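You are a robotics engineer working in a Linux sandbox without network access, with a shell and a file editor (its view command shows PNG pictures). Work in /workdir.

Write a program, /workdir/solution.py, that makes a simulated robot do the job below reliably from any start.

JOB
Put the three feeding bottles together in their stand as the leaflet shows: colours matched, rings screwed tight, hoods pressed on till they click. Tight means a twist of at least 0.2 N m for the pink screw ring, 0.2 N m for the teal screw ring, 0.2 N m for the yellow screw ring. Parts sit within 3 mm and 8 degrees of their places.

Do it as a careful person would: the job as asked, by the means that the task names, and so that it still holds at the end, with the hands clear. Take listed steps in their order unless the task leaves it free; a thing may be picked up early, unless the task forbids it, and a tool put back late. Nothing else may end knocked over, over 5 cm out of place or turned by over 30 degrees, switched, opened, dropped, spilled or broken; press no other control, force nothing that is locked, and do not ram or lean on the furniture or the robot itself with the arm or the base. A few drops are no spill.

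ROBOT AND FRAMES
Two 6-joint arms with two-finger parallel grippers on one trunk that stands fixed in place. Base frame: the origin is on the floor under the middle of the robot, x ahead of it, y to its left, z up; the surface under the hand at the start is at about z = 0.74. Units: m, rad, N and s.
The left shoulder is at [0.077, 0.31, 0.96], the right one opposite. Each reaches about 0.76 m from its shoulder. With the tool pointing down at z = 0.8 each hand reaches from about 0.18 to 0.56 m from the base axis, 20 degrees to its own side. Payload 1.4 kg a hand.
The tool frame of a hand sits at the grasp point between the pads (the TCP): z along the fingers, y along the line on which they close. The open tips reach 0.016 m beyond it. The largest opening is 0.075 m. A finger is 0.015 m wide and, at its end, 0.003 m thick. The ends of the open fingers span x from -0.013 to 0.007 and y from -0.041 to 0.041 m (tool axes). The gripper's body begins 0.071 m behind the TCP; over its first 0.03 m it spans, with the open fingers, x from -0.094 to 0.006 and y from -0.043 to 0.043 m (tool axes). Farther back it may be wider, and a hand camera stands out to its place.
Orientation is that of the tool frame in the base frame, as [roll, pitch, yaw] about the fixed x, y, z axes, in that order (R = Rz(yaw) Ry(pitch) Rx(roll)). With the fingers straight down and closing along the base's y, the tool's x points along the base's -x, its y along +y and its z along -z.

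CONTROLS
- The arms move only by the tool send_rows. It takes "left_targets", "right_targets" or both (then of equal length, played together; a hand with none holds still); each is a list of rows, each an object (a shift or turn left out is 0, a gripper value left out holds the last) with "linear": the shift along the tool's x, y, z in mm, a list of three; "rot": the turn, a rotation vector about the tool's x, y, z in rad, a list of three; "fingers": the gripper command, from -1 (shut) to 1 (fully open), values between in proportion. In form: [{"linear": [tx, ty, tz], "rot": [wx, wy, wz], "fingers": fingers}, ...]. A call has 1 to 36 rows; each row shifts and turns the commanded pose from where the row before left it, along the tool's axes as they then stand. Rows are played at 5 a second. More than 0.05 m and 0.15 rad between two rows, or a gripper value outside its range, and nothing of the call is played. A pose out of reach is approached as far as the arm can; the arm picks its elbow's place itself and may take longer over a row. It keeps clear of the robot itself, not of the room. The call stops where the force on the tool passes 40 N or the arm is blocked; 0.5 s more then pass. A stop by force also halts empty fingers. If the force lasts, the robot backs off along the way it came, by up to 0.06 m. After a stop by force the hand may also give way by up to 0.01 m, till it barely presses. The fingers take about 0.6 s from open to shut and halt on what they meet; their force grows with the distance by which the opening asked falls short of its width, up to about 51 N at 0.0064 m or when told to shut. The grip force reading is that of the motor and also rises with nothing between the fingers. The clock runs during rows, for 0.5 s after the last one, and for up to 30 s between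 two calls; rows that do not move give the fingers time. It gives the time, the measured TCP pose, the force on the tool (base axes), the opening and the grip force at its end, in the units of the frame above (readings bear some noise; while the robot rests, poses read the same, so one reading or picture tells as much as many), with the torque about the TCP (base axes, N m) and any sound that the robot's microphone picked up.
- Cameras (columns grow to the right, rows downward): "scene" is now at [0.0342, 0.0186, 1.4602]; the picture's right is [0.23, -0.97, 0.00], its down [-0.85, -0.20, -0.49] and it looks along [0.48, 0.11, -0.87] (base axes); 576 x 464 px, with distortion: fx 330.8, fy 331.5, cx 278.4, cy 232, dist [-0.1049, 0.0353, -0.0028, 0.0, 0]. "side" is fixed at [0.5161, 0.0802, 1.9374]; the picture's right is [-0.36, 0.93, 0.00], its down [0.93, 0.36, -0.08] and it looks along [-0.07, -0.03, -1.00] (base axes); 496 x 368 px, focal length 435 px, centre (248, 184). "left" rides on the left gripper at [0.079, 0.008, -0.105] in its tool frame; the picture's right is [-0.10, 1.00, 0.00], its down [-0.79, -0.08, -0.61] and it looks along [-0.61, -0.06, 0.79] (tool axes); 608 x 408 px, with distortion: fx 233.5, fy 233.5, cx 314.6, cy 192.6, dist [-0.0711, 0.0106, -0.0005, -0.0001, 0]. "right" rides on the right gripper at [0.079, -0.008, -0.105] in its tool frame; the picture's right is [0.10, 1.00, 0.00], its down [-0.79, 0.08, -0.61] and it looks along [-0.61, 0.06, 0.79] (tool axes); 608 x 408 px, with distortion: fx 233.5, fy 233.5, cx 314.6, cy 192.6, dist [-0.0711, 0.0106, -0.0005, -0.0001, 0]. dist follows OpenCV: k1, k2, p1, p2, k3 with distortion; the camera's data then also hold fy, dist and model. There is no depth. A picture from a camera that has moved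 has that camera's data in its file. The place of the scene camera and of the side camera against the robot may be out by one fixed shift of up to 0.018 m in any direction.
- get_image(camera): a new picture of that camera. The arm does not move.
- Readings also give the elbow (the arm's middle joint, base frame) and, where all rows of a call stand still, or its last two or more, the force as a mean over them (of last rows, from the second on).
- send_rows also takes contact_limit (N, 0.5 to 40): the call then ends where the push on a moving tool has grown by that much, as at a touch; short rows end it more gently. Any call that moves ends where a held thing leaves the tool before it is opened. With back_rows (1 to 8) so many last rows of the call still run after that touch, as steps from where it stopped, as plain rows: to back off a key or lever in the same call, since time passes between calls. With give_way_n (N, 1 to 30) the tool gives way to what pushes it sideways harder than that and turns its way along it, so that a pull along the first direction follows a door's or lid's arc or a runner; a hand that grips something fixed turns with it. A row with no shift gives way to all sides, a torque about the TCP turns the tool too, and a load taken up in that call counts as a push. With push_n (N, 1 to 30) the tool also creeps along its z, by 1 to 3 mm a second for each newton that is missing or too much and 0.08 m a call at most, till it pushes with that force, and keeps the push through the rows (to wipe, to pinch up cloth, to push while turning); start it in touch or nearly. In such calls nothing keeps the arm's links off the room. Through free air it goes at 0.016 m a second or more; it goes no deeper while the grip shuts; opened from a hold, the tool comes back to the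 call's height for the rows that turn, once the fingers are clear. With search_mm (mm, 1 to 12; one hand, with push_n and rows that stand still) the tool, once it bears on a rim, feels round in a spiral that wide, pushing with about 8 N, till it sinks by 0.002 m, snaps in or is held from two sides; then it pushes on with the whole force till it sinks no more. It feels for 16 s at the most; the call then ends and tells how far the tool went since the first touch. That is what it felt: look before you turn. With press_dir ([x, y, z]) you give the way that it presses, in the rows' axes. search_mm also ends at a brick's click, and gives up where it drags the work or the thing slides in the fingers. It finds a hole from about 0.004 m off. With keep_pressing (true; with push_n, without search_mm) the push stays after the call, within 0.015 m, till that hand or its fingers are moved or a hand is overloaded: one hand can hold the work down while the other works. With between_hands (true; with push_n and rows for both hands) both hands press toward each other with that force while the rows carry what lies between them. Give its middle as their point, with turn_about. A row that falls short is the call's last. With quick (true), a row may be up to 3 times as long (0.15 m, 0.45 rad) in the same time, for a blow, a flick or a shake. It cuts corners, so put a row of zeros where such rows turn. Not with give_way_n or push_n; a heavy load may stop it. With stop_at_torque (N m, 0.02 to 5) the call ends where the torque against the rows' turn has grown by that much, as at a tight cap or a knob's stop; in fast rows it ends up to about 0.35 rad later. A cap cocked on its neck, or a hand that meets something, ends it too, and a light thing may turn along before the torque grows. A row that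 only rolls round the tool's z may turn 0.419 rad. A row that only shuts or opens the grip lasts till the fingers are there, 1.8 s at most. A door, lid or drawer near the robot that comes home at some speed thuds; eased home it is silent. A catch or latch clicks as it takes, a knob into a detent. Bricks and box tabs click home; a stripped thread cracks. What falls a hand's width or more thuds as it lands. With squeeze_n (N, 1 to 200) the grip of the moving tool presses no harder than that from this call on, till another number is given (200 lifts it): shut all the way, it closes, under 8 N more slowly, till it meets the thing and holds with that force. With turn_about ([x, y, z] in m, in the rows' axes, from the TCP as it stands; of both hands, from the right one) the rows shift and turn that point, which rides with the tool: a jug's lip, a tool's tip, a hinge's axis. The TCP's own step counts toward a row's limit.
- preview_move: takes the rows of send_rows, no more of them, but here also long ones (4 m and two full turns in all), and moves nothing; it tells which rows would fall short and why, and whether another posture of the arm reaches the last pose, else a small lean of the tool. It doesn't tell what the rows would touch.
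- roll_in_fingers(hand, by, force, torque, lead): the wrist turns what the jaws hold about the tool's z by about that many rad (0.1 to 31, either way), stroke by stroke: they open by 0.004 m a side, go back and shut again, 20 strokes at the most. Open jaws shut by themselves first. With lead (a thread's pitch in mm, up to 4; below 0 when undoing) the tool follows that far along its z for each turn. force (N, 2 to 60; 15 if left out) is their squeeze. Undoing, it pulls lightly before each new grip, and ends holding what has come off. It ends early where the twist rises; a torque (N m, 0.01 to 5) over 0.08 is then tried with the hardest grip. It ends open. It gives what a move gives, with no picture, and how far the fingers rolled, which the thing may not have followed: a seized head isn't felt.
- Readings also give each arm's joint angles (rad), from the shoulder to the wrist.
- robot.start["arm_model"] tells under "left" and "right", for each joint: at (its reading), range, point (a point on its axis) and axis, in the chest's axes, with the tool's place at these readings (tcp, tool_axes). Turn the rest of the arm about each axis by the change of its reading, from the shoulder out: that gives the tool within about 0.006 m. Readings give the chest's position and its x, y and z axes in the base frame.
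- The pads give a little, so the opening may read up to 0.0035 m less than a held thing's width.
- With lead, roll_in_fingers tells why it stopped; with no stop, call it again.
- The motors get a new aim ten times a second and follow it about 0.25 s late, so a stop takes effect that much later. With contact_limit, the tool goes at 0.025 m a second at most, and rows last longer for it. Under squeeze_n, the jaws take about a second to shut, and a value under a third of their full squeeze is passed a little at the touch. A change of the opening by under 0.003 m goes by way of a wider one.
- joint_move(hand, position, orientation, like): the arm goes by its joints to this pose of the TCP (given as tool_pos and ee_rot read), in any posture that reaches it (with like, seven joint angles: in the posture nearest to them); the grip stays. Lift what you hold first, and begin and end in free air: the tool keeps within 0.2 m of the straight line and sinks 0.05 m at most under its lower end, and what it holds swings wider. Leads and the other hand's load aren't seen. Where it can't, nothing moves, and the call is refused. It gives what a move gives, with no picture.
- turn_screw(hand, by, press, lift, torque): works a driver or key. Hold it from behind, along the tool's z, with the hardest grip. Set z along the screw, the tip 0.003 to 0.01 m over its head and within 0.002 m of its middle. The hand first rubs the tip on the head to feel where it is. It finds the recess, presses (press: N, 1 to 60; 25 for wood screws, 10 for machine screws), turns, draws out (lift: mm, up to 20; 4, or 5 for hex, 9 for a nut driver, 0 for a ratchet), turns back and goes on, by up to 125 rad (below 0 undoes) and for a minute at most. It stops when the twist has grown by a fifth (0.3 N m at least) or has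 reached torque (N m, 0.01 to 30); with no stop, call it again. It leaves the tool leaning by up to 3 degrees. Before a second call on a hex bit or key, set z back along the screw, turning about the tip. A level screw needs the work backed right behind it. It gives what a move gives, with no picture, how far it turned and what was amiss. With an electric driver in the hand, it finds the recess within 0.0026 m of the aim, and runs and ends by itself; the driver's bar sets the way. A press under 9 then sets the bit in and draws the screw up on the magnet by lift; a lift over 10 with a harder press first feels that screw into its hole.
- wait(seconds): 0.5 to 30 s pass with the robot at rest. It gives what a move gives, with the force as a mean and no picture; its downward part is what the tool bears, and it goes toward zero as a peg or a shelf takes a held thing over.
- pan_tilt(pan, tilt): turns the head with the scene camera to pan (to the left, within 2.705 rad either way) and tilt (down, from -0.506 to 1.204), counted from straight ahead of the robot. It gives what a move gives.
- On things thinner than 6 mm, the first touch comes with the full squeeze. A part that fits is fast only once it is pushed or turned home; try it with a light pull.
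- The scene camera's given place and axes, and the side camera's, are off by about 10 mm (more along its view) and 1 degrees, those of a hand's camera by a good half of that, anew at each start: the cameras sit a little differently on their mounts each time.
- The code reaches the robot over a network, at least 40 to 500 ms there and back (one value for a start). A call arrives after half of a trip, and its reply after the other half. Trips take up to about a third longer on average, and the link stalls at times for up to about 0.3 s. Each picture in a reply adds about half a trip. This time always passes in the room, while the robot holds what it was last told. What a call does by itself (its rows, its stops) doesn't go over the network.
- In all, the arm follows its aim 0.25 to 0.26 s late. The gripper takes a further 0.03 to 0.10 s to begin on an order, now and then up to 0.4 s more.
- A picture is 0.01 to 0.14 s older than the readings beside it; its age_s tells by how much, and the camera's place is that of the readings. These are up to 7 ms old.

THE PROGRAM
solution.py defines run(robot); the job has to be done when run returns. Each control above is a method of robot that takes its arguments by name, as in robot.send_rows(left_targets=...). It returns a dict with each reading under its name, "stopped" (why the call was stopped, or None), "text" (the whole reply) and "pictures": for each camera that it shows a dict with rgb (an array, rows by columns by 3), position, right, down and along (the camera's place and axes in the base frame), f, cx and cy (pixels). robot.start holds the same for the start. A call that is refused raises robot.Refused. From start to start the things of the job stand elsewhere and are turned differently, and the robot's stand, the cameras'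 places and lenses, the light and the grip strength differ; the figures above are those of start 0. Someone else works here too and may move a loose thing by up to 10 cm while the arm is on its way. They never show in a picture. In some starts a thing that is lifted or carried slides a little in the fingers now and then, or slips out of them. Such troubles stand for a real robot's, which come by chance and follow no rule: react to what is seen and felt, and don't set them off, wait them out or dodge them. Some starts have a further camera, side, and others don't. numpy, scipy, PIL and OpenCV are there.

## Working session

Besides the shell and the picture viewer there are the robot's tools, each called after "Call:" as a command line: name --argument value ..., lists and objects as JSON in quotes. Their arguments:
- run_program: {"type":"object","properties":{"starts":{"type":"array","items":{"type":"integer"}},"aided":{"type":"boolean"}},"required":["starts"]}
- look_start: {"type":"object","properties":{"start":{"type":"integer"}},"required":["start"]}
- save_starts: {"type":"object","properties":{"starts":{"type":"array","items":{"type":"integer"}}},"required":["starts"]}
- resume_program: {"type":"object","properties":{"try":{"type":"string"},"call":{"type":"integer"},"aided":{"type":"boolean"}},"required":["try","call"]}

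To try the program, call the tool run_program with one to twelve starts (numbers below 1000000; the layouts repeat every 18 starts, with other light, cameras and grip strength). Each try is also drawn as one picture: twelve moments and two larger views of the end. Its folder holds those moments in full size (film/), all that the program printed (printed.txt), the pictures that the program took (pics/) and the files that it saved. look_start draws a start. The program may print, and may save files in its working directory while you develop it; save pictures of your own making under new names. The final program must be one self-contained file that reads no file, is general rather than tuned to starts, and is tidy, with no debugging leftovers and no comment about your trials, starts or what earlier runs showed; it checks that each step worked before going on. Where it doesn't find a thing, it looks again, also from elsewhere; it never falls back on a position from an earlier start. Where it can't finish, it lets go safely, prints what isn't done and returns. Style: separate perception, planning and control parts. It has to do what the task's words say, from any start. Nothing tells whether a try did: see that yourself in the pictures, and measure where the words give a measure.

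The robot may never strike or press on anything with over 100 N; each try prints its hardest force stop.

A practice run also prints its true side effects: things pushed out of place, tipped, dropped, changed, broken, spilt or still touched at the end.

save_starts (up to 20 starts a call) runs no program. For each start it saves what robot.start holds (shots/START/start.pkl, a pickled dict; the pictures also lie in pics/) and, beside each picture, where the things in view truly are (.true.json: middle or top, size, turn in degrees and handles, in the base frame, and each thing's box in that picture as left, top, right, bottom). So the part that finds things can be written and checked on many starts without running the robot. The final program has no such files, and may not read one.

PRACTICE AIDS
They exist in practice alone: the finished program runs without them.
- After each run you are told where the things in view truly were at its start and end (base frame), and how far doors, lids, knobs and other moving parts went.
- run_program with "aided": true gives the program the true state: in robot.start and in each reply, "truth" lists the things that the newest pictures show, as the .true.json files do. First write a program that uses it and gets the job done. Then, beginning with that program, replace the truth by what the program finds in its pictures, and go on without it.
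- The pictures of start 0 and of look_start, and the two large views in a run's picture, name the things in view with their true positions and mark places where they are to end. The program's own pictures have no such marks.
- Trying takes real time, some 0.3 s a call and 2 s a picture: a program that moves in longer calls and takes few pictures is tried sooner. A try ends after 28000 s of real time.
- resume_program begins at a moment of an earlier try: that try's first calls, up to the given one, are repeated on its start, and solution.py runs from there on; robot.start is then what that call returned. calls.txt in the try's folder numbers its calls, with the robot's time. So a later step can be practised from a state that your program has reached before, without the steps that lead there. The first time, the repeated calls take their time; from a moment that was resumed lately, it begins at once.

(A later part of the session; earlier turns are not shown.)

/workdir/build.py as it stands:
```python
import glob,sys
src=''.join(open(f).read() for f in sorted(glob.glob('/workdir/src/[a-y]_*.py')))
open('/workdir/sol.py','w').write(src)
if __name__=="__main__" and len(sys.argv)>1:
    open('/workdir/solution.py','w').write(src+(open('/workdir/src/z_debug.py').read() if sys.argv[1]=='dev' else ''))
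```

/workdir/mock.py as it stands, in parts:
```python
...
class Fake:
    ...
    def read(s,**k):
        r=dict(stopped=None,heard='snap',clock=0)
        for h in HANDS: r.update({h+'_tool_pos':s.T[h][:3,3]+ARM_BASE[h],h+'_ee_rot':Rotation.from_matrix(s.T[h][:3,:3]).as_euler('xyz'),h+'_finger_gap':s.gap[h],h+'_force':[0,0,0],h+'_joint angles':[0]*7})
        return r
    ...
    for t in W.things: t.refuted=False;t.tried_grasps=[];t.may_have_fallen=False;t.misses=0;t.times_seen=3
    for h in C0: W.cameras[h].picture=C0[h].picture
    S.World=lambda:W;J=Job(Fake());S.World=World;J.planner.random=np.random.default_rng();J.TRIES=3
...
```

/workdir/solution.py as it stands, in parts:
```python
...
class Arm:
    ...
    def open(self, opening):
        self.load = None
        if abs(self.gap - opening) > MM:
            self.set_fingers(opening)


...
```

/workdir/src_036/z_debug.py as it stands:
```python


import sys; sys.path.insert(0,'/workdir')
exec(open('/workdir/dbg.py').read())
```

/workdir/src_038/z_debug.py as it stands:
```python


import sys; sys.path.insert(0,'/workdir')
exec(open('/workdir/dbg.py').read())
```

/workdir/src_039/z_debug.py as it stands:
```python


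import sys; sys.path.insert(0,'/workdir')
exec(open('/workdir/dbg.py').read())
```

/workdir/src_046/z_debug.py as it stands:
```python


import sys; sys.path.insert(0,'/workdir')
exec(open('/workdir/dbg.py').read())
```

```bash
cd /workdir; sed -n 450,901p src/b_see.py
```

```text
            clear = np.isfinite(depth) & (depth <= cover)
            if colour == self.thing.colour and clear.any():
                self.fill = window.cut(self.picture.classes[colour])[clear].mean()
            first = np.concatenate([patch.points for patch in patches])
            second = np.concatenate([part for patch in patches for part in (patch.points[1:], patch.points[:1])])
            ends = np.r_[0, np.cumsum(norm(second - first))]
            spacing = max(2.5 * norm(pose[:3, 3]) / self.picture.focal, self.thing.shape.radius / 60)
            along = np.interp(np.arange(0, ends[-1] - 1e-9, spacing), ends, np.arange(len(ends)))
            edge = along.astype(int)
            points = first[edge] + (along - edge)[:, None] * (second - first)[edge]
            seen = carry(pose, points)
            pixels = self.picture.to_pixels(seen)
            tangents = (self.picture.to_pixels(carry(pose, second)) - self.picture.to_pixels(carry(pose, first)))[edge]
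            normals = tangents[:, ::-1] * (1, -1) / (norm(tangents)[:, None] + 1e-9)
            keep = np.isinf(pick_pixels(depth, pixels + 1.8 * normals - window.low))
            keep &= pick_pixels(cover, pixels - window.low) > norm(seen)
            alike = np.less(*(window.depth([patch for patch in self.others if (patch.colour == colour) == same])
                              for same in (True, False)))
            keep &= ~pick_pixels(alike, pixels + 3 * normals - window.low)
            if keep.any():
                yield colour, points[keep], pixels[keep], normals[keep]

    def _edges(self, colour, pixels, normals, spreads):
        """Offsets along the normals to the edges at which a colour class ends; NaN where there is none."""
        reach = np.ceil(min(2.5 * spreads.max(), 14)) + 3
        steps = np.arange(-reach - self.fringe, reach + 0.1, 0.5)
        lines = pixels[:, None] + steps[:, None] * normals[:, None]
        slope = norm(np.gradient(sample(self.picture.lab, lines, cv2.INTER_CUBIC), axis=1))
        member = sample(self.picture.classes[colour], lines)
        within = np.maximum(ndimage.maximum_filter1d(member, 5),
                            0.8 * ndimage.maximum_filter1d(member, 5 + 2 * self.fringe, origin=self.fringe))
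        ending = within[:, :-6] - ndimage.minimum_filter1d(member, 7)[:, 6:]
        before, here, after, steps = slope[:, 2:-4], slope[:, 3:-3], slope[:, 4:-2], steps[3:-3]
        ending = np.maximum(ending, 0.7 * self.any_edge * ramp(here, 0.3, 0.9))
        score = np.sqrt(here) * ending * ((here >= before) & (here > after) & (ending > 0.3))
        score *= np.exp(-0.25 * (steps / spreads[:, None]) ** 2)
        best = np.arange(len(pixels)), score.argmax(1)
        fine = 0.25 * (before - after)[best] / np.minimum((before - 2 * here + after)[best], -1e-6)
        return np.where(score[best] > 0.05, steps[best[1]] + fine, np.nan)

    def _refine(self, covariance):
        """Robust Gauss-Newton steps; a seventh unknown takes up blur that swells the whole outline."""
        stiffness = np.pad(inv(self.prior), (0, 1))
        stiffness[6, 6] = 1 / 0.3**2
        for _ in range(6):
            rows, offsets, widest = [], [], 0.0
            for colour, points, pixels, normals in self._outline():
                jacobian = self._pixel_jacobian(points, normals)
                spreads = np.sqrt(((jacobian @ covariance) * jacobian).sum(1) + 1)
                rows.append(np.c_[jacobian, np.ones(len(points))])
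                offsets.append(self._edges(colour, pixels, normals, spreads))
                widest = max(widest, np.median(spreads))
            found = np.isfinite(np.concatenate(offsets + [[]]))
            if found.sum() < 10:
                self.support, self.in_view = 0.0, self.in_view * (len(found) > 15)
                return
            rows, state = np.concatenate(rows)[found], np.r_[self.delta, 0]
            targets = np.concatenate(offsets)[found] + rows @ state
            for scale in (2 * widest, widest, widest / 2, 0.6):
                weights = 1 / (1 + ((targets - rows @ state) / scale) ** 2) / self.EDGE_NOISE**2
                system, pull = rows.T @ (rows * weights[:, None]), rows.T @ (weights * targets)
                state = np.linalg.solve(system + stiffness, pull)
            moved = abs(rows[:, :6] @ (state[:6] - self.delta)).max()
            self.delta, covariance = state[:6], covariance / 5
            self.support = (abs(targets - rows @ state) < 1.0).sum() / len(found)
            if moved < 0.7:
                break
        share = system[:6, 6] / (system[6, 6] + stiffness[6, 6])
        information, pull = system[:6, :6] - np.outer(share, system[6, :6]), pull[:6] - share * pull[6]
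        misjudged_range = 0.015 * np.r_[inv(self.start)[:3, 3], 0, 0, 0] * (self.thing.kind not in ("stand", "gripper"))
        model_error = np.diag(self.MODEL_ERROR * self.ROUGHNESS.get(self.thing.kind, 1)) ** 2
        soften = inv(np.eye(6) + information @ (model_error + np.outer(misjudged_range, misjudged_range)))
        self.information, self.pull = soften @ information, soften @ pull
        likely = np.linalg.solve(self.information + stiffness[:6, :6], self.pull)
        self.surprise = likely @ stiffness[:6, :6] @ likely


# ======================================================================================
# Perception: the world
# ======================================================================================

def stated_pose(data):
    """The pose of a camera as its picture states it."""
    pose = shift(data["position"])
    pose[:3, :3] = Rotation.from_matrix(np.c_[data["right"], data["down"], data["along"]]).as_matrix()
    return pose


def read_tool(readings, hand):
    """The pose of a tool as its motors read it, from the arm's base."""
    pose = shift(np.array(readings[hand + "_tool_pos"]) - ARM_BASE[hand])
    pose[:3, :3] = Rotation.from_euler("xyz", readings[hand + "_ee_rot"]).as_matrix()
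    return pose


Guess = namedtuple("Guess", "gain kind pose rest")
Sighting = namedtuple("Sighting", "picture others pose")


class World:
    """All that is believed about the table, the things on it and the robot's true poses."""

    def __init__(self):
        self.belief = Filter()
        self.tools = {hand: Tool(self.belief, hand) for hand in HANDS}
        self.grippers = {hand: Thing(self.belief, "gripper", "dark") for hand in HANDS}
        for hand in HANDS:
            self.grippers[hand].place(self.tools[hand], np.eye(4), 0, 0)
        self.cameras = {}
        self.table = None
        self.leaflet = Thing(self.belief, "leaflet", "white")
        self.stand = Thing(self.belief, "stand", "white")
        self.trays = [Thing(self.belief, kind, "grey") for kind in ("tube tray", "post tray")]
        self.facings = dict.fromkeys(self.trays, np.zeros(3))
        self.parts = [Thing(self.belief, kind, {"straw": "blue", "teat": "white"}.get(kind, colour))
                      for kind in STEPS for colour in COLOURS]
        self.things = [self.leaflet, self.stand] + self.trays + self.parts

    def part(self, kind, colour):
        return next(part for part in self.parts if (part.kind, part.colour) == (kind, colour))

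    def well(self, colour):
        """The pose of a bottle that stands in the well of a colour."""
        return self.stand.pose @ shift(np.r_[np.array(WELLS[colour]) * MM, BOTTLE_IN_WELL])

    def seat(self, kind, colour):
        """Where a part comes to rest when it is put on, before it is screwed or pressed home."""
        if kind == "bottle":
            return self.well(colour)
        bottle = self.part("bottle", colour)
        below = bottle.pose if bottle.parent is self.stand else self.well(colour)
        height = {"ring": RING_ON_THREAD, "hood": HOOD_ON_RING}.get(kind, SEATS[kind])
        return shift(below[:3, 3] + height * Z) @ spin(Z, yaw_of(self.stand.pose))

    def parts_at(self, pose):
        """The parts that have been put into the well below a pose."""
        return [part for part in self.parts if part.rides_on(self.stand) and norm((part.position - pose[:3, 3])[:2]) < 0.03]

    def covered(self, thing):
        cover = {"straw": "teat", "teat": "hood", "ring": "hood"}.get(thing.kind)
        return thing.rides_on(self.stand) and any(part.kind == cover for part in self.parts_at(thing.pose))

    def follow(self, readings):
        for hand in HANDS:
            joints = solve_joints(read_tool(readings, hand))
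            if np.isfinite(joints).all():
                self.tools[hand].follow(joints)
            self.grippers[hand].shape = gripper_shape(round(readings[hand + "_finger_gap"] / MM * 2) / 2)

    def develop(self, name, data):
        """Make a picture of what a camera gave; its first one tells how the camera is mounted."""
        if name not in self.cameras:
            self.cameras[name] = Camera(self.belief)
            if name in HANDS:
                tool = self.tools[name]
                read = shift(ARM_BASE[name]) @ link_frames(tool.reading)[-1]
                self.cameras[name].place(tool, inv(read) @ stated_pose(data), 5, 0.7)
            else:
                self.cameras[name].place(None, stated_pose(data), 14, 1.2)
        picture = Picture(data, self.cameras[name])
        self.cameras[name].picture = picture.extract(())
        return picture

    def backdrop(self, picture, leave_out, near=None):
        """Patches of the known things; with near, only of those in about the same line of sight."""
        to_camera, patches = inv(picture.camera.pose), []
        for other in self.things + list(self.grippers.values()):
            if other.known and other not in leave_out:
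                seen = to_camera @ other.pose
                if near is not None:
                    a, b = seen[:3, 3], (to_camera @ near.pose)[:3, 3]
                    if norm(a / norm(a) - b / norm(b)) > other.shape.radius / norm(a) + near.shape.radius / norm(b) + 0.1:
                        continue
                patches += sketch(picture, other.shape, other.colour, seen)
        return patches

    def fit(self, picture, thing, slack=0.0):
        """Fit a thing, with more doubt about its pose if slack is given; also gives how the filter's errors move it."""
        jacobian = adjoint(inv(thing.pose)) @ (thing.motion() - picture.camera.motion())
        prior = jacobian @ self.belief.covariance @ jacobian.T + slack
        roam = np.any(slack) and thing.parent is not None
        return Fit(picture, thing, self.backdrop(picture, [thing], thing), prior, roam), jacobian

    def measure(self, picture, thing, slack=0.0, rival=None):
        """Fit a thing and take the fit in if it is good and beats its rival; gives the better of the two."""
        fit, jacobian = self.fit(picture, thing, slack)
        if not fit.beats(rival):
            return rival or fit
        thing.loosen(slack)
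        self.belief.update(jacobian, fit.information, fit.pull)
        thing.misses, thing.times_seen = 0, thing.times_seen + 1
        if thing in self.trays:
            self.orient_tray(picture, thing)
        if thing.parent is None:
            colours = [piece.colour or thing.colour for piece in thing.shape.pieces]
            sighting = Sighting(picture.extract(colours), fit.others, inv(picture.camera.pose) @ thing.pose)
            thing.sightings = thing.sightings[-3:] + [sighting]
        return fit

    def seen_askew(self, picture, part):
        """Whether a part is seen at its seat, and the pose in which it is seen if it lies askew there."""
        straight = self.measure(picture, part)
        askew = self.fit(picture, part, part.spread((5, 5, 6), (11, 11, 4)))[0]
        if not askew.beats(straight):
            return straight.good, None
        poses = np.array([part.pose, part.pose @ small_move(askew.delta)])
        apart = norm(np.subtract(*picture.project(carry(poses, part.shape.points)))) * norm(askew.start[:3, 3]) / picture.focal
        return True, poses[1] if apart.mean() > 3 * MM else None

    def track(self, picture, leave_out=()):
        """Measure the known things, the largest in the picture first; gives those that were seen."""
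        eye = picture.camera.position
        known = sorted((thing for thing in self.things
                        if thing.known and thing not in (self.leaflet, *leave_out) and not self.covered(thing)),
                       key=lambda thing: norm(thing.position - eye) / thing.shape.radius)
        for thing in known:
            if isinstance(thing.parent, Tool):
                thing.loosen(thing.spread((0.3, 0.1, 0.5), 0.5, np.zeros(3)))
        fits = {thing: self.measure(picture, thing) for thing in known}
        for thing in known:
            if (isinstance(thing.parent, Tool) or not fits[thing].good) and fits[thing].in_view > 0.3:
                fits[thing] = self.measure(picture, thing, self.slack(thing), fits[thing])
            if not fits[thing].good and fits[thing].in_view > 0.6:
                thing.misses += 1
            thing.refuted = bool(fits[thing].support < 0.3 and fits[thing].in_view > 0.6)
            thing.times_seen = max(thing.times_seen - thing.refuted, 0)
        return {thing for thing in known if fits[thing].good}

    @staticmethod
    def slack(thing):
        """How a thing may have been nudged, or have slid in the fingers, since it was last seen."""
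        if isinstance(thing.parent, Tool):
            across = 0.25 if thing.kind in ("bottle", "ring", "hood") else 1
            return thing.spread((4, across, 5), (6 * across, 12, 6 * across), np.zeros(3))
        return thing.spread((4, 4, 0.3), (0, 0, 3)) * (thing.parent is None)

    def find_turn(self, picture, collar):
        """Measure a collar that may have turned any way round its bottle; tells whether it was seen."""
        others, seen = self.backdrop(picture, [collar], collar), inv(picture.camera.pose) @ collar.pose
        turns = spin(Z, np.arange(-90, 90, 6) * DEG)
        gains = [best_shift(picture, own, others, 2)[1] if (own := sketch(picture, collar.shape, collar.colour, seen @ turn))
                 else 0 for turn in turns]
        if max(gains) < 100:
            return False
        collar.change_axes(turns[np.argmax(gains)])
        return self.measure(picture, collar, collar.spread(0, (0, 0, 4))).good

    def find_table(self, picture):
        """The table top as the rectangle that holds the most wood: its pose and its half sizes."""
        xs, ys = np.arange(0.05, 1.3, 5 * MM), np.arange(-0.9, 1.2, 5 * MM)
        spots = np.stack(np.meshgrid(xs, ys, [TABLE], indexing="ij"), -1)[:, :, 0]
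        covered = np.maximum(picture.classes["grey"], picture.classes["white"])
        evidence = (np.maximum(picture.classes["wood"], 0.4 * covered) - 0.5) * picture.valid

        def best_run(values):
            total = np.cumsum(values - 1)
            end = np.argmax(total - np.minimum.accumulate(total))
            return slice(np.argmin(total[:end + 1]), end + 1)

        def rectangle(turn):
            pixels = picture.project(carry(turn, spots))
            wood = sample(evidence, pixels)
            across = best_run(wood[abs(xs - 0.65) < 0.3].sum(0))
            along = best_run(wood[:, across].sum(1))
            corners = np.c_[xs[along][[0, -1]], ys[across][[0, -1]], [TABLE] * 2]
            return wood[along, across].sum(), turn @ shift(corners.mean(0)), np.ptp(corners, axis=0)[:2] / 2

        self.table = max(map(rectangle, spin(Z, np.arange(-10, 10, 0.5) * DEG)), key=lambda tried: tried[0])[1:]

    def find_leaflet(self, picture):
        """The leaflet is where its lower outline parts white paper from wood."""
        def outline(inset):
            bottom = [(0, y, inset) for y in np.linspace(-200, 200, 16)]
            sides = [(0, side * (211 - inset), z) for side in (-1, 1) for z in np.linspace(10, 140, 8)]
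            return carry(LEAFLET_LEAN, np.array(bottom + sides) * MM)

        pose = self.table[0]
        for step, inset in ((15 * MM, 14), (1 * MM, 5)):
            offsets = np.array(list(product(np.arange(-20, 21) * step, np.arange(-20, 21) * step, [0])))
            poses = combine(pose, shift(offsets), spin(Z, np.arange(-4, 5) * inset / 4 * DEG))
            paper = pick_pixels(picture.classes["white"], picture.project(carry(poses, outline(inset))))
            wood = pick_pixels(picture.classes["wood"], picture.project(carry(poses, outline(-inset))))
            scores = (paper * wood).sum(1)
            pose = small_move(np.mean([delta_of(good) for good in poses[scores >= 0.97 * scores.max()]], 0))
        self.leaflet.place(None, pose, 0, 0)

    def inside_table(self, points):
        """How far points lie inside the edges of the table."""
        pose, half = self.table
        return (half - abs(carry(inv(pose), points)[..., :2])).min(-1)

    def ground(self, point):
        """The height of the surface on which a part at this point would rest."""
        for thing in [self.stand] + self.trays:
            top = thing.shape.pieces[0].points.max(0)
            if thing.known and (abs(carry(inv(thing.pose), point)[0, :2]) < top[:2]).all():
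                return TABLE + top[2]
        return TABLE

    def plausible(self, point):
        if self.inside_table(point)[0] < 0 or min(norm((point - base)[:2]) for base in ARM_BASE.values()) > 0.88:
            return False
        behind = carry(inv(self.leaflet.pose), point)[0]
        return behind[0] < -0.01 or abs(behind[1]) > 0.225 + 0.3 * behind[0]

    def over_table(self, picture):
        """The picture with every colour class blanked where it shows neither the table nor what is on it."""
        pose, half = self.table
        top = Shape([slab(*(2 * half / MM + 10), [0, 40], 1)])
        mask = np.zeros(picture.valid.shape, np.float32)
        for patch in sketch(picture, top, None, inv(picture.camera.pose) @ pose):
            cv2.fillConvexPoly(mask, patch.pixels.astype(np.int32), 1)
        blanked = copy(picture)
        blanked.classes = {colour: member * mask for colour, member in picture.classes.items()}
        return blanked

    def seeds(self, picture, colour, size, others):
        """Pixels in the middle of blobs of a colour that no known thing explains."""
        free = picture.classes[colour] * picture.valid
        for patch in others:
            if patch.colour == colour:
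                cv2.fillConvexPoly(free, np.round(patch.pixels).astype(np.int32), 0)
                cv2.polylines(free, [np.round(patch.pixels).astype(np.int32)], True, 0, 4)
        radius = size * picture.focal / (picture.camera.position[2] - TABLE + 0.1)
        step = max(1, int(radius / 3))
        dense = ndimage.gaussian_filter(cv2.blur(free, (step, step))[::step, ::step], radius / step / 2)
        peaks = np.argwhere((dense == ndimage.maximum_filter(dense, int(2 * radius / step) | 1)) & (dense > 0.12))
        peaks = peaks[np.argsort(-dense[tuple(peaks.T)])][:, ::-1] * step
        return list(peaks.astype(float))

    def rests(self, picture, thing, seed):
        """The ways in which a thing seen near a pixel may rest, each with its height if that is not on the ground."""
        if not thing.may_have_fallen or thing.kind not in STEPS:
            return [(rest, None) for rest in usual_rests(thing.kind)]
        ways = [(rest, None) for rest in RESTS[thing.kind]]
        for seat in (self.seat(thing.kind, colour) for colour in COLOURS):
            point = picture.on_level(seed, seat[2, 3])
            if point is not None and norm(point - seat[:3, 3]) < 0.05 and (thing.kind == "bottle" or self.parts_at(seat)):
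                ways += [(PERCHED, seat[2, 3] + 4 * MM)] + [(ACROSS, seat[2, 3] + 30 * MM)] * (thing.kind == "straw")
        return ways

    def guesses(self, picture, thing, seed, others):
        """The best pose near a seed pixel for each way in which the thing may rest."""
        to_camera, shape = inv(picture.camera.pose), thing.shape
        family = [(thing, np.eye(4))] + [(part, inv(thing.pose) @ part.pose) for part in self.parts if part.rides_on(thing)]
        for rest, perch in self.rests(picture, thing, seed):
            leaning = spin(X, rest[0] * DEG)
            lift = -carry(leaning, shape.points)[:, 2].min()

            def attempt(yaw, pixel, reach):
                point = picture.on_level(pixel, perch or TABLE + lift)
                if point is None or self.inside_table(point)[0] < -0.06:
                    return 0, 0, yaw, pixel, None
                if thing.kind in STEPS and not perch:
                    point = picture.on_level(pixel, self.ground(point) + lift)
                pose = shift(point) @ spin(Z, yaw) @ leaning
                own = [patch for member, offset in family
                       for patch in sketch(picture, member.shape, member.colour, to_camera @ pose @ offset)]
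                if not own:
                    return 0, 0, yaw, pixel, None
                pixels = reach * shape.radius * picture.focal / norm(point - picture.camera.position)
                moved, gain, share = best_shift(picture, own, others, int(np.clip(pixels, 2, 60)))
                return gain, share, yaw, pixel + moved, pose

            if rest[0] % 180 or thing is self.stand:
                yaws = np.arange(0, 360, 18)
            else:
                yaws = np.arange(0, 180 if thing.kind == "collar" or thing in self.trays else 1, 15)
            rough = sorted((attempt(yaw * DEG, seed, 0.8) for yaw in yaws), key=lambda tried: -tried[0])
            best = max(rough[:1] + [attempt(yaw, pixel, 0.2) for _, share, yaw, pixel, _ in rough[:4] if share > 0.05],
                       key=lambda tried: tried[0])
            for turn in (6, 3, 0):
                if best[1] > 0.05:
                    turns = {-turn, 0, turn} if len(yaws) > 1 else {0}
                    best = max((attempt(best[2] + t * DEG, best[3], 0.15) for t in turns), key=lambda tried: tried[0])
            if best[1] > 0.12 and self.plausible(best[4][:3, 3]):
                yield Guess(best[0], thing.kind, best[4], rest)

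    def search(self, picture, wanted):
        """Look all over a picture for things; gives those found."""
        found = set()
        for colour in dict.fromkeys(thing.colour for thing in wanted):
            group = [thing for thing in wanted if thing.colour == colour]
            absent = [thing for thing in self.things if any(thing is other or thing.rides_on(other) for other in group)]
            others = self.backdrop(picture, absent)
            kinds = {thing.kind: thing for thing in sorted(group, key=lambda thing: thing.may_have_fallen)}
            size = min(thing.shape.radius for thing in group) * 0.7
            guesses = []
            for seed in self.seeds(picture, colour, size, others)[:25]:
                span = 5 * size * picture.focal / (picture.camera.position[2] - TABLE)
                near = [patch for patch in others
                        if (patch.pixels.min(0) < seed + span).all() and (patch.pixels.max(0) > seed - span).all()]
                for thing in kinds.values():
                    guesses += self.guesses(picture, thing, seed, near)
            for guess in sorted(guesses, key=lambda guess: -guess.gain):
                away = {thing: norm(thing.position - guess.pose[:3, 3]) if thing.known else 0.11
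                        for thing in group if thing.kind == guess.kind and thing not in found}
                free = [thing for thing in away if away[thing] < thing.leeway]
                if free and self.adopt(picture, min(free, key=away.get), guess, set(absent) - found):
                    found.add(min(free, key=away.get))
        return found

    def adopt(self, picture, thing, guess, absent):
        """Move a thing to a guessed pose if that explains more fresh pixels than before and its outline fits."""
        def explained(sighting, pose):
            own = sketch(sighting.picture, thing.shape, thing.colour, sighting.pose @ inv(thing.pose) @ pose)
            return np.array(best_shift(sighting.picture, own, sighting.others, 4)[1:] if own else (0, 0))

        sightings = [Sighting(picture, self.backdrop(picture, absent), inv(picture.camera.pose) @ thing.pose)]
        close = norm(thing.position - guess.pose[:3, 3]) < 2 * thing.shape.radius
        if thing.misses < 2 and close:
            sightings += thing.sightings
        old, new = (sum(explained(sighting, pose)[0] for sighting in sightings) for pose in (thing.pose, guess.pose))
        rivals = [part for part in self.parts if part.known and part.parent is None and part is not thing
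                  and thing.kind in STEPS and norm((part.position - guess.pose[:3, 3])[:2]) < 0.022]
        taken = any(not part.lost and (abs(part.position[2] - guess.pose[2, 3]) < 0.02 or part.kind == "bottle")
                    for part in rivals)
        if taken or explained(sightings[0], guess.pose)[1] < 0.12 or thing.known and new < 1.05 * old + 10:
            return False
        before = dict(vars(thing)), self.belief.covariance.copy()
        _, tilt_spread, height_spread = guess.rest
        thing.times_seen *= close
        thing.place(None, guess.pose, (20, 20, height_spread), (tilt_spread, tilt_spread, 8))
        if self.measure(picture, thing).good:
            for part in rivals:
                part.times_seen = 0
            return True
        vars(thing).update(before[0])
        self.belief.covariance = before[1]
        return False

    def orient_tray(self, picture, tray):
        """A tray's outline is the same when turned round; the edges of its fixtures, over all sightings, tell how it stands."""
        half_turn = spin(Z, np.pi)
        for pose in (tray.pose, tray.pose @ half_turn):
            patches = sketch(picture, tray.shape, tray.colour, inv(picture.camera.pose) @ pose)
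            edges = sum(pick_pixels(picture.classes["grey edge"], patch.pixels).mean() for patch in patches if not patch.sharp)
            self.facings[tray] = self.facings[tray] + edges * pose[:3, 0]
        if self.facings[tray] @ tray.pose[:3, 0] < 0:
            tray.change_axes(half_turn)
            tray.sightings = []

    def discover(self, picture, review=()):
        """Search a picture for whatever is lost, large things first, and for better poses of the things under review."""
        found = set()
        for group in ([self.stand], self.trays, self.parts):
            wanted = [thing for thing in group if thing.parent is None and (thing.lost or thing in review)]
            if wanted:
                found |= self.search(self.over_table(picture), wanted)
        return found
```

```bash
cd /workdir; sed -i 's/^    for h in C0: W.cameras\[h\].picture=C0\[h\].picture/    W.facings=dict.fromkeys(W.trays,np.zeros(3))\n&/' mock.py; export OPENBLAS_NUM_THREADS=1; python3 build.py; (python3 mock.py 9 > v/1.txt 2>&1 & sleep 1; python3 mock.py 13 > v/2.txt 2>&1; wait); cat v/1.txt v/2.txt | cut -c1-500; cat dbg.py; cat sm.sh
```

```text
9 108s 466 |bo L L L|co L L L(7)|st R R(8)L R(6)L|te L R R|ri L...[room 6 3 13].N18-42 R......N10-42 L(1).....N16-42|ho RL RL R(1)R|ha    <ok> 
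13 179s 464 |bo L L L|co L L L|st R(8)L R(3)R L(3)L|te R L R|ri L...[room 6 3 13]N20-54N20-18 R.....N14-52N14-18 RL...N23-43|ho R RL R(1)R|ha    <ok> 
import sys,resource,time,pickle,os,glob,traceback,json,types
np.set_printoptions(suppress=True,linewidth=220,precision=1)
CFG=json.load(open('/workdir/cfg.json'))
_L=open('log.txt','w');_S=dict(n=0,truth={},job=None,pic=0);os.makedirs('ov',exist_ok=True);os.makedirs('st',exist_ok=True);os.makedirs('tk',exist_ok=True)
def log(*a):
    j=_S['job'];_L.write('%d t%.0f c%.0f '%(_S['n'],j.link.readings['clock'] if j else 0,time.process_time())+' '.join(str(x) for x in a)+'\n');_L.flush()
def print(*a): log('PRINT',*a,*[f.name for f in traceback.extract_tb(sys.exc_info()[2]) if f.name not in('_','<lambda>','work','assemble')])
def tname(t):
    k=t['name'].split()[-1];c=t['name'].split()[0];return k,(c if c in COLOURS else None)
def tru(p):
    T=[t for t in _S['truth'] if tname(t)[0]==p.kind and tname(t)[1] in(None,p.colour)]
    if not T: return '-'
    t=min(T,key=lambda t:norm(p.position-t['centre']));return 'true %s y%d t%d'%((np.array(t['centre'])*1000).round().astype(int),t['yaw'],t['tilt'])
def desc(p): return '%s %s y%d t%d %s'%(p,p.position*1000,yaw_of(p.pose)/DEG,round(tilt_of(p.pose)/DEG),tru(p))
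Arm.force=property(lambda s:np.array(s.link.readings[s.hand+'_force']))
def hook(cls,name):
    def deco(f):
        o=getattr(cls,name);setattr(cls,name,lambda self,*a,**k:f(o,self,*a,**k))
    return deco
@hook(Link,'call')
def _(o,s,c,**k):
    _S['n']+=1;r=o(s,c,**k)
    if r.get('truth'):
        _S['truth']=r['truth'];_moved(r['truth'])
    for d in r['pictures'].values(): _S['data']=dict(d,rgb=cv2.imencode('.png',np.asarray(d['rgb'],np.uint8))[1])
    ex={a:b for a,b in r.items() if a not in s.robot.start and 'allow' not in a and 'mean' not in a and 'so far' not in a and a!='taken' or a=='heard'}
    if ex: log('   !',ex)
    return r
_K={}
def _moved(T):
    j=_S['job'];held=[a.load for a in j.arms.values() if a.load] if j else []
    for t in T:
        L=_K.setdefault(t['name'],[]);c=np.array(t['centre']);v=lambda t:np.r_[t['centre'],t['tilt']*.0006];many=tname(t)[0] in('straw','teat')
        i=min(range(len(L)),key=lambda i:norm(v(L[i])-v(t))+9*any(u is not t and u['name']==t['name'] and norm(v(u)-v(L[i]))<.003 for u in T),default=None)
        h=any(p.kind==tname(t)[0] and norm(p.position-c)<.02 for p in held)
        if i is None or (many and len(L)<3 and norm(c-L[i]['centre'])>.04 and not h): L.append(t);continue
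        if norm(v(L[i])-v(t))>.0035:
            if not h: log('  MOVED',t['name'],*['%s t%d'%((np.array(u['centre'])*1000).round().astype(int),u['tilt']) for u in(L[i],t)],*[f.name for f in traceback.extract_stack() if f.name not in('_','<lambda>','send','follow','_moved')][-3:])
            L[i]=t
def _ov(W,pic,seen):
    im=pic.rgb.copy();tc=inv(pic.camera.pose)
    for t in W.things:
        if not t.known: continue
        P=[p for p in sketch(pic,t.shape,t.colour,tc@t.pose) if p.colour==t.colour];m=np.zeros(im.shape[:2],np.uint8)
        for p in P: cv2.fillConvexPoly(m,(p.pixels*16).astype(np.int32),1,shift=4)
        e=(m-cv2.erode(m,cv2.getStructuringElement(cv2.MORPH_CROSS,(3,3))))>0;e[::2,::2]=0;e[1::2,1::2]=0;im[e]=(0,0,255) if t in seen else (255,0,0)
    cv2.putText(im,str(_S['n']),(5,20),0,.6,(255,255,255),2);cv2.imwrite('ov/%d.jpg'%_S['n'],im[...,::-1],[1,92])
_F={}
@hook(World,'measure')
def _(o,s,pic,t,*a):
    f=o(s,pic,t,*a);_F[t]=f;return f
@hook(World,'track')
def _(o,s,pic,*a,**k):
    h=[n for n,c in s.cameras.items() if c is pic.camera][0]
    with open('tk/%d.pkl'%_S['n'],'wb') as f: _P(f).dump((s,h,_S['data'],_S['truth']))
    B={h:s.tools[h].position-s.stand.position for h in HANDS};_F.clear();seen=o(s,pic,*a,**k);_ov(s,pic,seen);h=[n for n,c in s.cameras.items() if c is pic.camera][0]
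    log('  look',h,len(seen),'d',(s.tools[h].position-s.stand.position-B[h])*1000 if h in HANDS else '','bad',*['%s(%.1f %.2f %.1f %.0f)'%(str(t).replace(' ','_'),f.in_view,f.support,f.fill,f.surprise) for t,f in _F.items() if not f.good and (f.in_view>.6 or isinstance(t.parent,Tool))],*['HELD %s %s'%(t.local[:3,3]*1000,t.local[:3,2]*57.3) for t in s.parts if isinstance(t.parent,Tool)])
    return seen
@hook(World,'discover')
def _(o,s,*a):
    f=o(s,*a)
    if f: log('  found',*([desc(t) for t in f] if len(f)<6 else [len(f)]))
    return f
@hook(Arm,'settle')
def _(o,s,pose,point=np.zeros(3),**k):
    n=_S['n']
    try: o(s,pose,point,**k)
    finally: log('  settle',_S['n']-n,(carry(s.tool.pose,point)-carry(pose,point))[0]*1000,'F',s.force,desc(s.load) if s.load else '')
@hook(Arm,'glide')
def _(o,s,*P,**k):
    o(s,*P,**k)
    if not k.get('learn',True) and s.load: log('  glide',(s.tool.position-P[-1][:3,3])*1000,'F',s.force,desc(s.load),'gap',s.gap)
@hook(Arm,'grip')
def _(o,s,q):
    p=s.tool.position;o(s,q);log('  grip',s.gap,(s.tool.position-p)*1000)
@hook(Arm,'push')
def _(o,s,P,F,x,**k):
    r=o(s,P,F,x,**k);log('  push',np.array(F[-1]),(s.tool.position-P[-1][:3,3])*1000,'F',s.force,'T',s.link.readings[s.hand+'_wrist_torque'],s.gap);return r
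@hook(Job,'close_on')
def _(o,s,arm,p,k):
    T=p.pose@k.grasp;log(' pick',arm.hand,desc(p),'site',SITES[p.kind].index(k.site),'cost %.1f tilt %d incl %d'%(k.cost,180-tilt_of(T)/DEG,np.arcsin(T[2,1])/DEG),(arm.tool.solve(T)/DEG).round());o(s,arm,p,k)
@hook(Job,'put_on')
def _(o,s,arm,c,g):
    p=arm.load;log(' put',g[:3,3]*1000,'tilt %d'%(180-tilt_of(g@inv(p.local))/DEG),desc(s.bottles[c]) if p.kind!='bottle' else desc(s.world.stand));o(s,arm,c,g);log(' put done',desc(p))
@hook(Job,'set_down')
def _(o,s,arm,g):
    p=arm.load;log(' relay',g[:3,3]*1000);o(s,arm,g);log(' relay done',desc(p))
@hook(Job,'grip_to_turn')
def _(o,s,*a):
    r=o(s,*a);log(' stroke',r[0].hand,'%d deg N %.0f tilt %d'%(r[2].angle/DEG,r[2].press,180-tilt_of(r[1])/DEG),r[2].side[:2] if r[2].side.any() else '',tru(a[0]),tru(s.bottles[a[0].colour]));return r
@hook(Job,'twist')
def _(o,s,p,*a):
    r=o(s,p,*a);log(' twisted %.0f'%(r[0]/DEG),r[1:],'before %.0f'%(s.turned[p.colour]/DEG),tru(p),tru(s.bottles[p.colour]),tru(s.world.stand));return r
@hook(Job,'handle_turn')
def _(o,s,c,*a):
    r=o(s,c,*a);log(' handles %.1f'%(r/DEG),tru(s.world.part('collar',c)));return r
class _P(pickle.Pickler):
    def persistent_id(s,o):
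        if o is _S['robot']: return ('robot',)
        if isinstance(o,type) and globals().get(o.__name__) is o: return ('class',o.__name__)
        if isinstance(o,Shape):
            for k,v in SHAPES.items():
                if v is o: return ('shape',k)
        if isinstance(o,Picture): return ('pic',o.focal,o.centre,o.size,np.packbits(o.valid))
        if isinstance(o,list) and o and isinstance(o[0],Sighting): return ('empty',)
class _U(pickle.Unpickler):
    def persistent_load(s,i):
        if i[0]=='pic':
            p=Picture.__new__(Picture);p.focal,p.centre,p.size=i[1:4];p.valid=np.unpackbits(i[4])[:p.size.prod()].reshape(p.size[::-1]).astype(bool);return p
        return _S['robot'] if i[0]=='robot' else globals()[i[1]] if i[0]=='class' else SHAPES[i[1]] if i[0]=='shape' else []
@hook(Job,'next_task')
def _(o,s,*a):
    r=o(s,*a);log('TASK',desc(r[0]),'->',r[1],'MB',resource.getrusage(0).ru_maxrss//1024);return r
@hook(Job,'prepare')
def _(o,s,k,c):
    with open('st/%d.pkl'%_S['n'],'wb') as f: _P(f).dump(s)
    if k==CFG.get('until') or _S['n']>_S['n0']+CFG.get('calls',9999) or os.path.exists('/workdir/STOP'): raise SystemExit
    return o(s,k,c)
@hook(Job,'bring_forward')
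def _(o,s,p):
    if not _S['n0']: o(s,p)
@hook(Job,'find')
def _(o,s,T):
    log('FIND',[str(t) for t in T if t.lost]);o(s,T)
@hook(World,'seen_askew')
def _(o,s,pic,p):
    r=o(s,pic,p);_ov(s,pic,[t for t in s.things if t is not p or r[0]]);log(' seat',r[0],'%.2f'%_F[p].support,'' if r[1] is None else 'ASKEW %s t%d'%(r[1][:3,3]*1000,tilt_of(r[1])/DEG),desc(p));return r
_M=open('moves.pkl','wb')
@hook(Arm,'send')
def _(o,s,C,*a,**k):
    b=s.tool.reading,s.command,s.leads.copy()
    try: return o(s,C,*a,**k)
    finally: pickle.dump((_S['n'],s.hand,[f.name for f in traceback.extract_stack() if f.name not in('_','<lambda>')][-5:],*b,np.array(C),s.tool.reading,s.force),_M);_M.flush()
@hook(Job,'survey')
def _(o,s):
    if _S['n0']: return
    o(s);log('SURVEY missing',[str(t) for t in s.world.things if t.lost])
@hook(Job,'__init__')
def _(o,s,robot):
    log('ENV',{k:v for k,v in os.environ.items() if 'THREAD' in k},cv2.getNumThreads());cv2.setNumThreads(1);_S.update(robot=robot,n0=0);o(s,robot);_S['job']=s;s.TRIES=CFG.get('tries',s.TRIES)
    if robot.start['clock']>1:
        for run_,n in CFG['resume']:
            j=_U(open(glob.glob('/workdir/runs/%s/st/%d.pkl'%(run_,n))[0],'rb')).load()
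            if norm(np.array(j.link.readings['left_tool_pos'])-robot.start['left_tool_pos'])<.005 and os.getcwd().split('_')[-1]==run_.split('_')[-1]:
                vars(s).update(vars(j));s.TRIES=CFG.get('tries',8);_S['n']=_S['n0']=n;s.link.readings=robot.start;s.world.follow(robot.start);break
        else: log('NO RESUME');raise SystemExit
_run=run
def run(robot):
    try: _run(robot)
    except SystemExit: pass
    except Exception: log('CRASH',traceback.format_exc())
    log('END')
if CFG.get('exp'): exec(open('/workdir/'+CFG['exp']).read())
#!/bin/bash
# summary of a batch
for d in $(ls -d runs/$1_start* | sort -V); do echo "== ${d#runs/} $(tail -1 $d/log.txt | cut -c1-30)"; grep -E "${2:-PRINT|CRASH|Error|FIND|ASKEW}" $d/log.txt | sed -E 's/ t[0-9]+ c[0-9]+ +/ /; s/ +/ /g; s/\[ /[/g; s/PRINT //; s/The (\w+) of the (\w+) bottle/\2 \1/' | uniq | cut -c1-${3:-120} | head -${4:-14}; done
```

```bash
cd /workdir; echo '{"tries":8,"calls":1700}' > cfg.json; rm -f STOP; python3 build.py dev; python3 -c "import ast;ast.parse(open('solution.py').read())"; df -h /workdir | tail -1
```

```text
/dev/vda        252G   11G   72G  13% /
```

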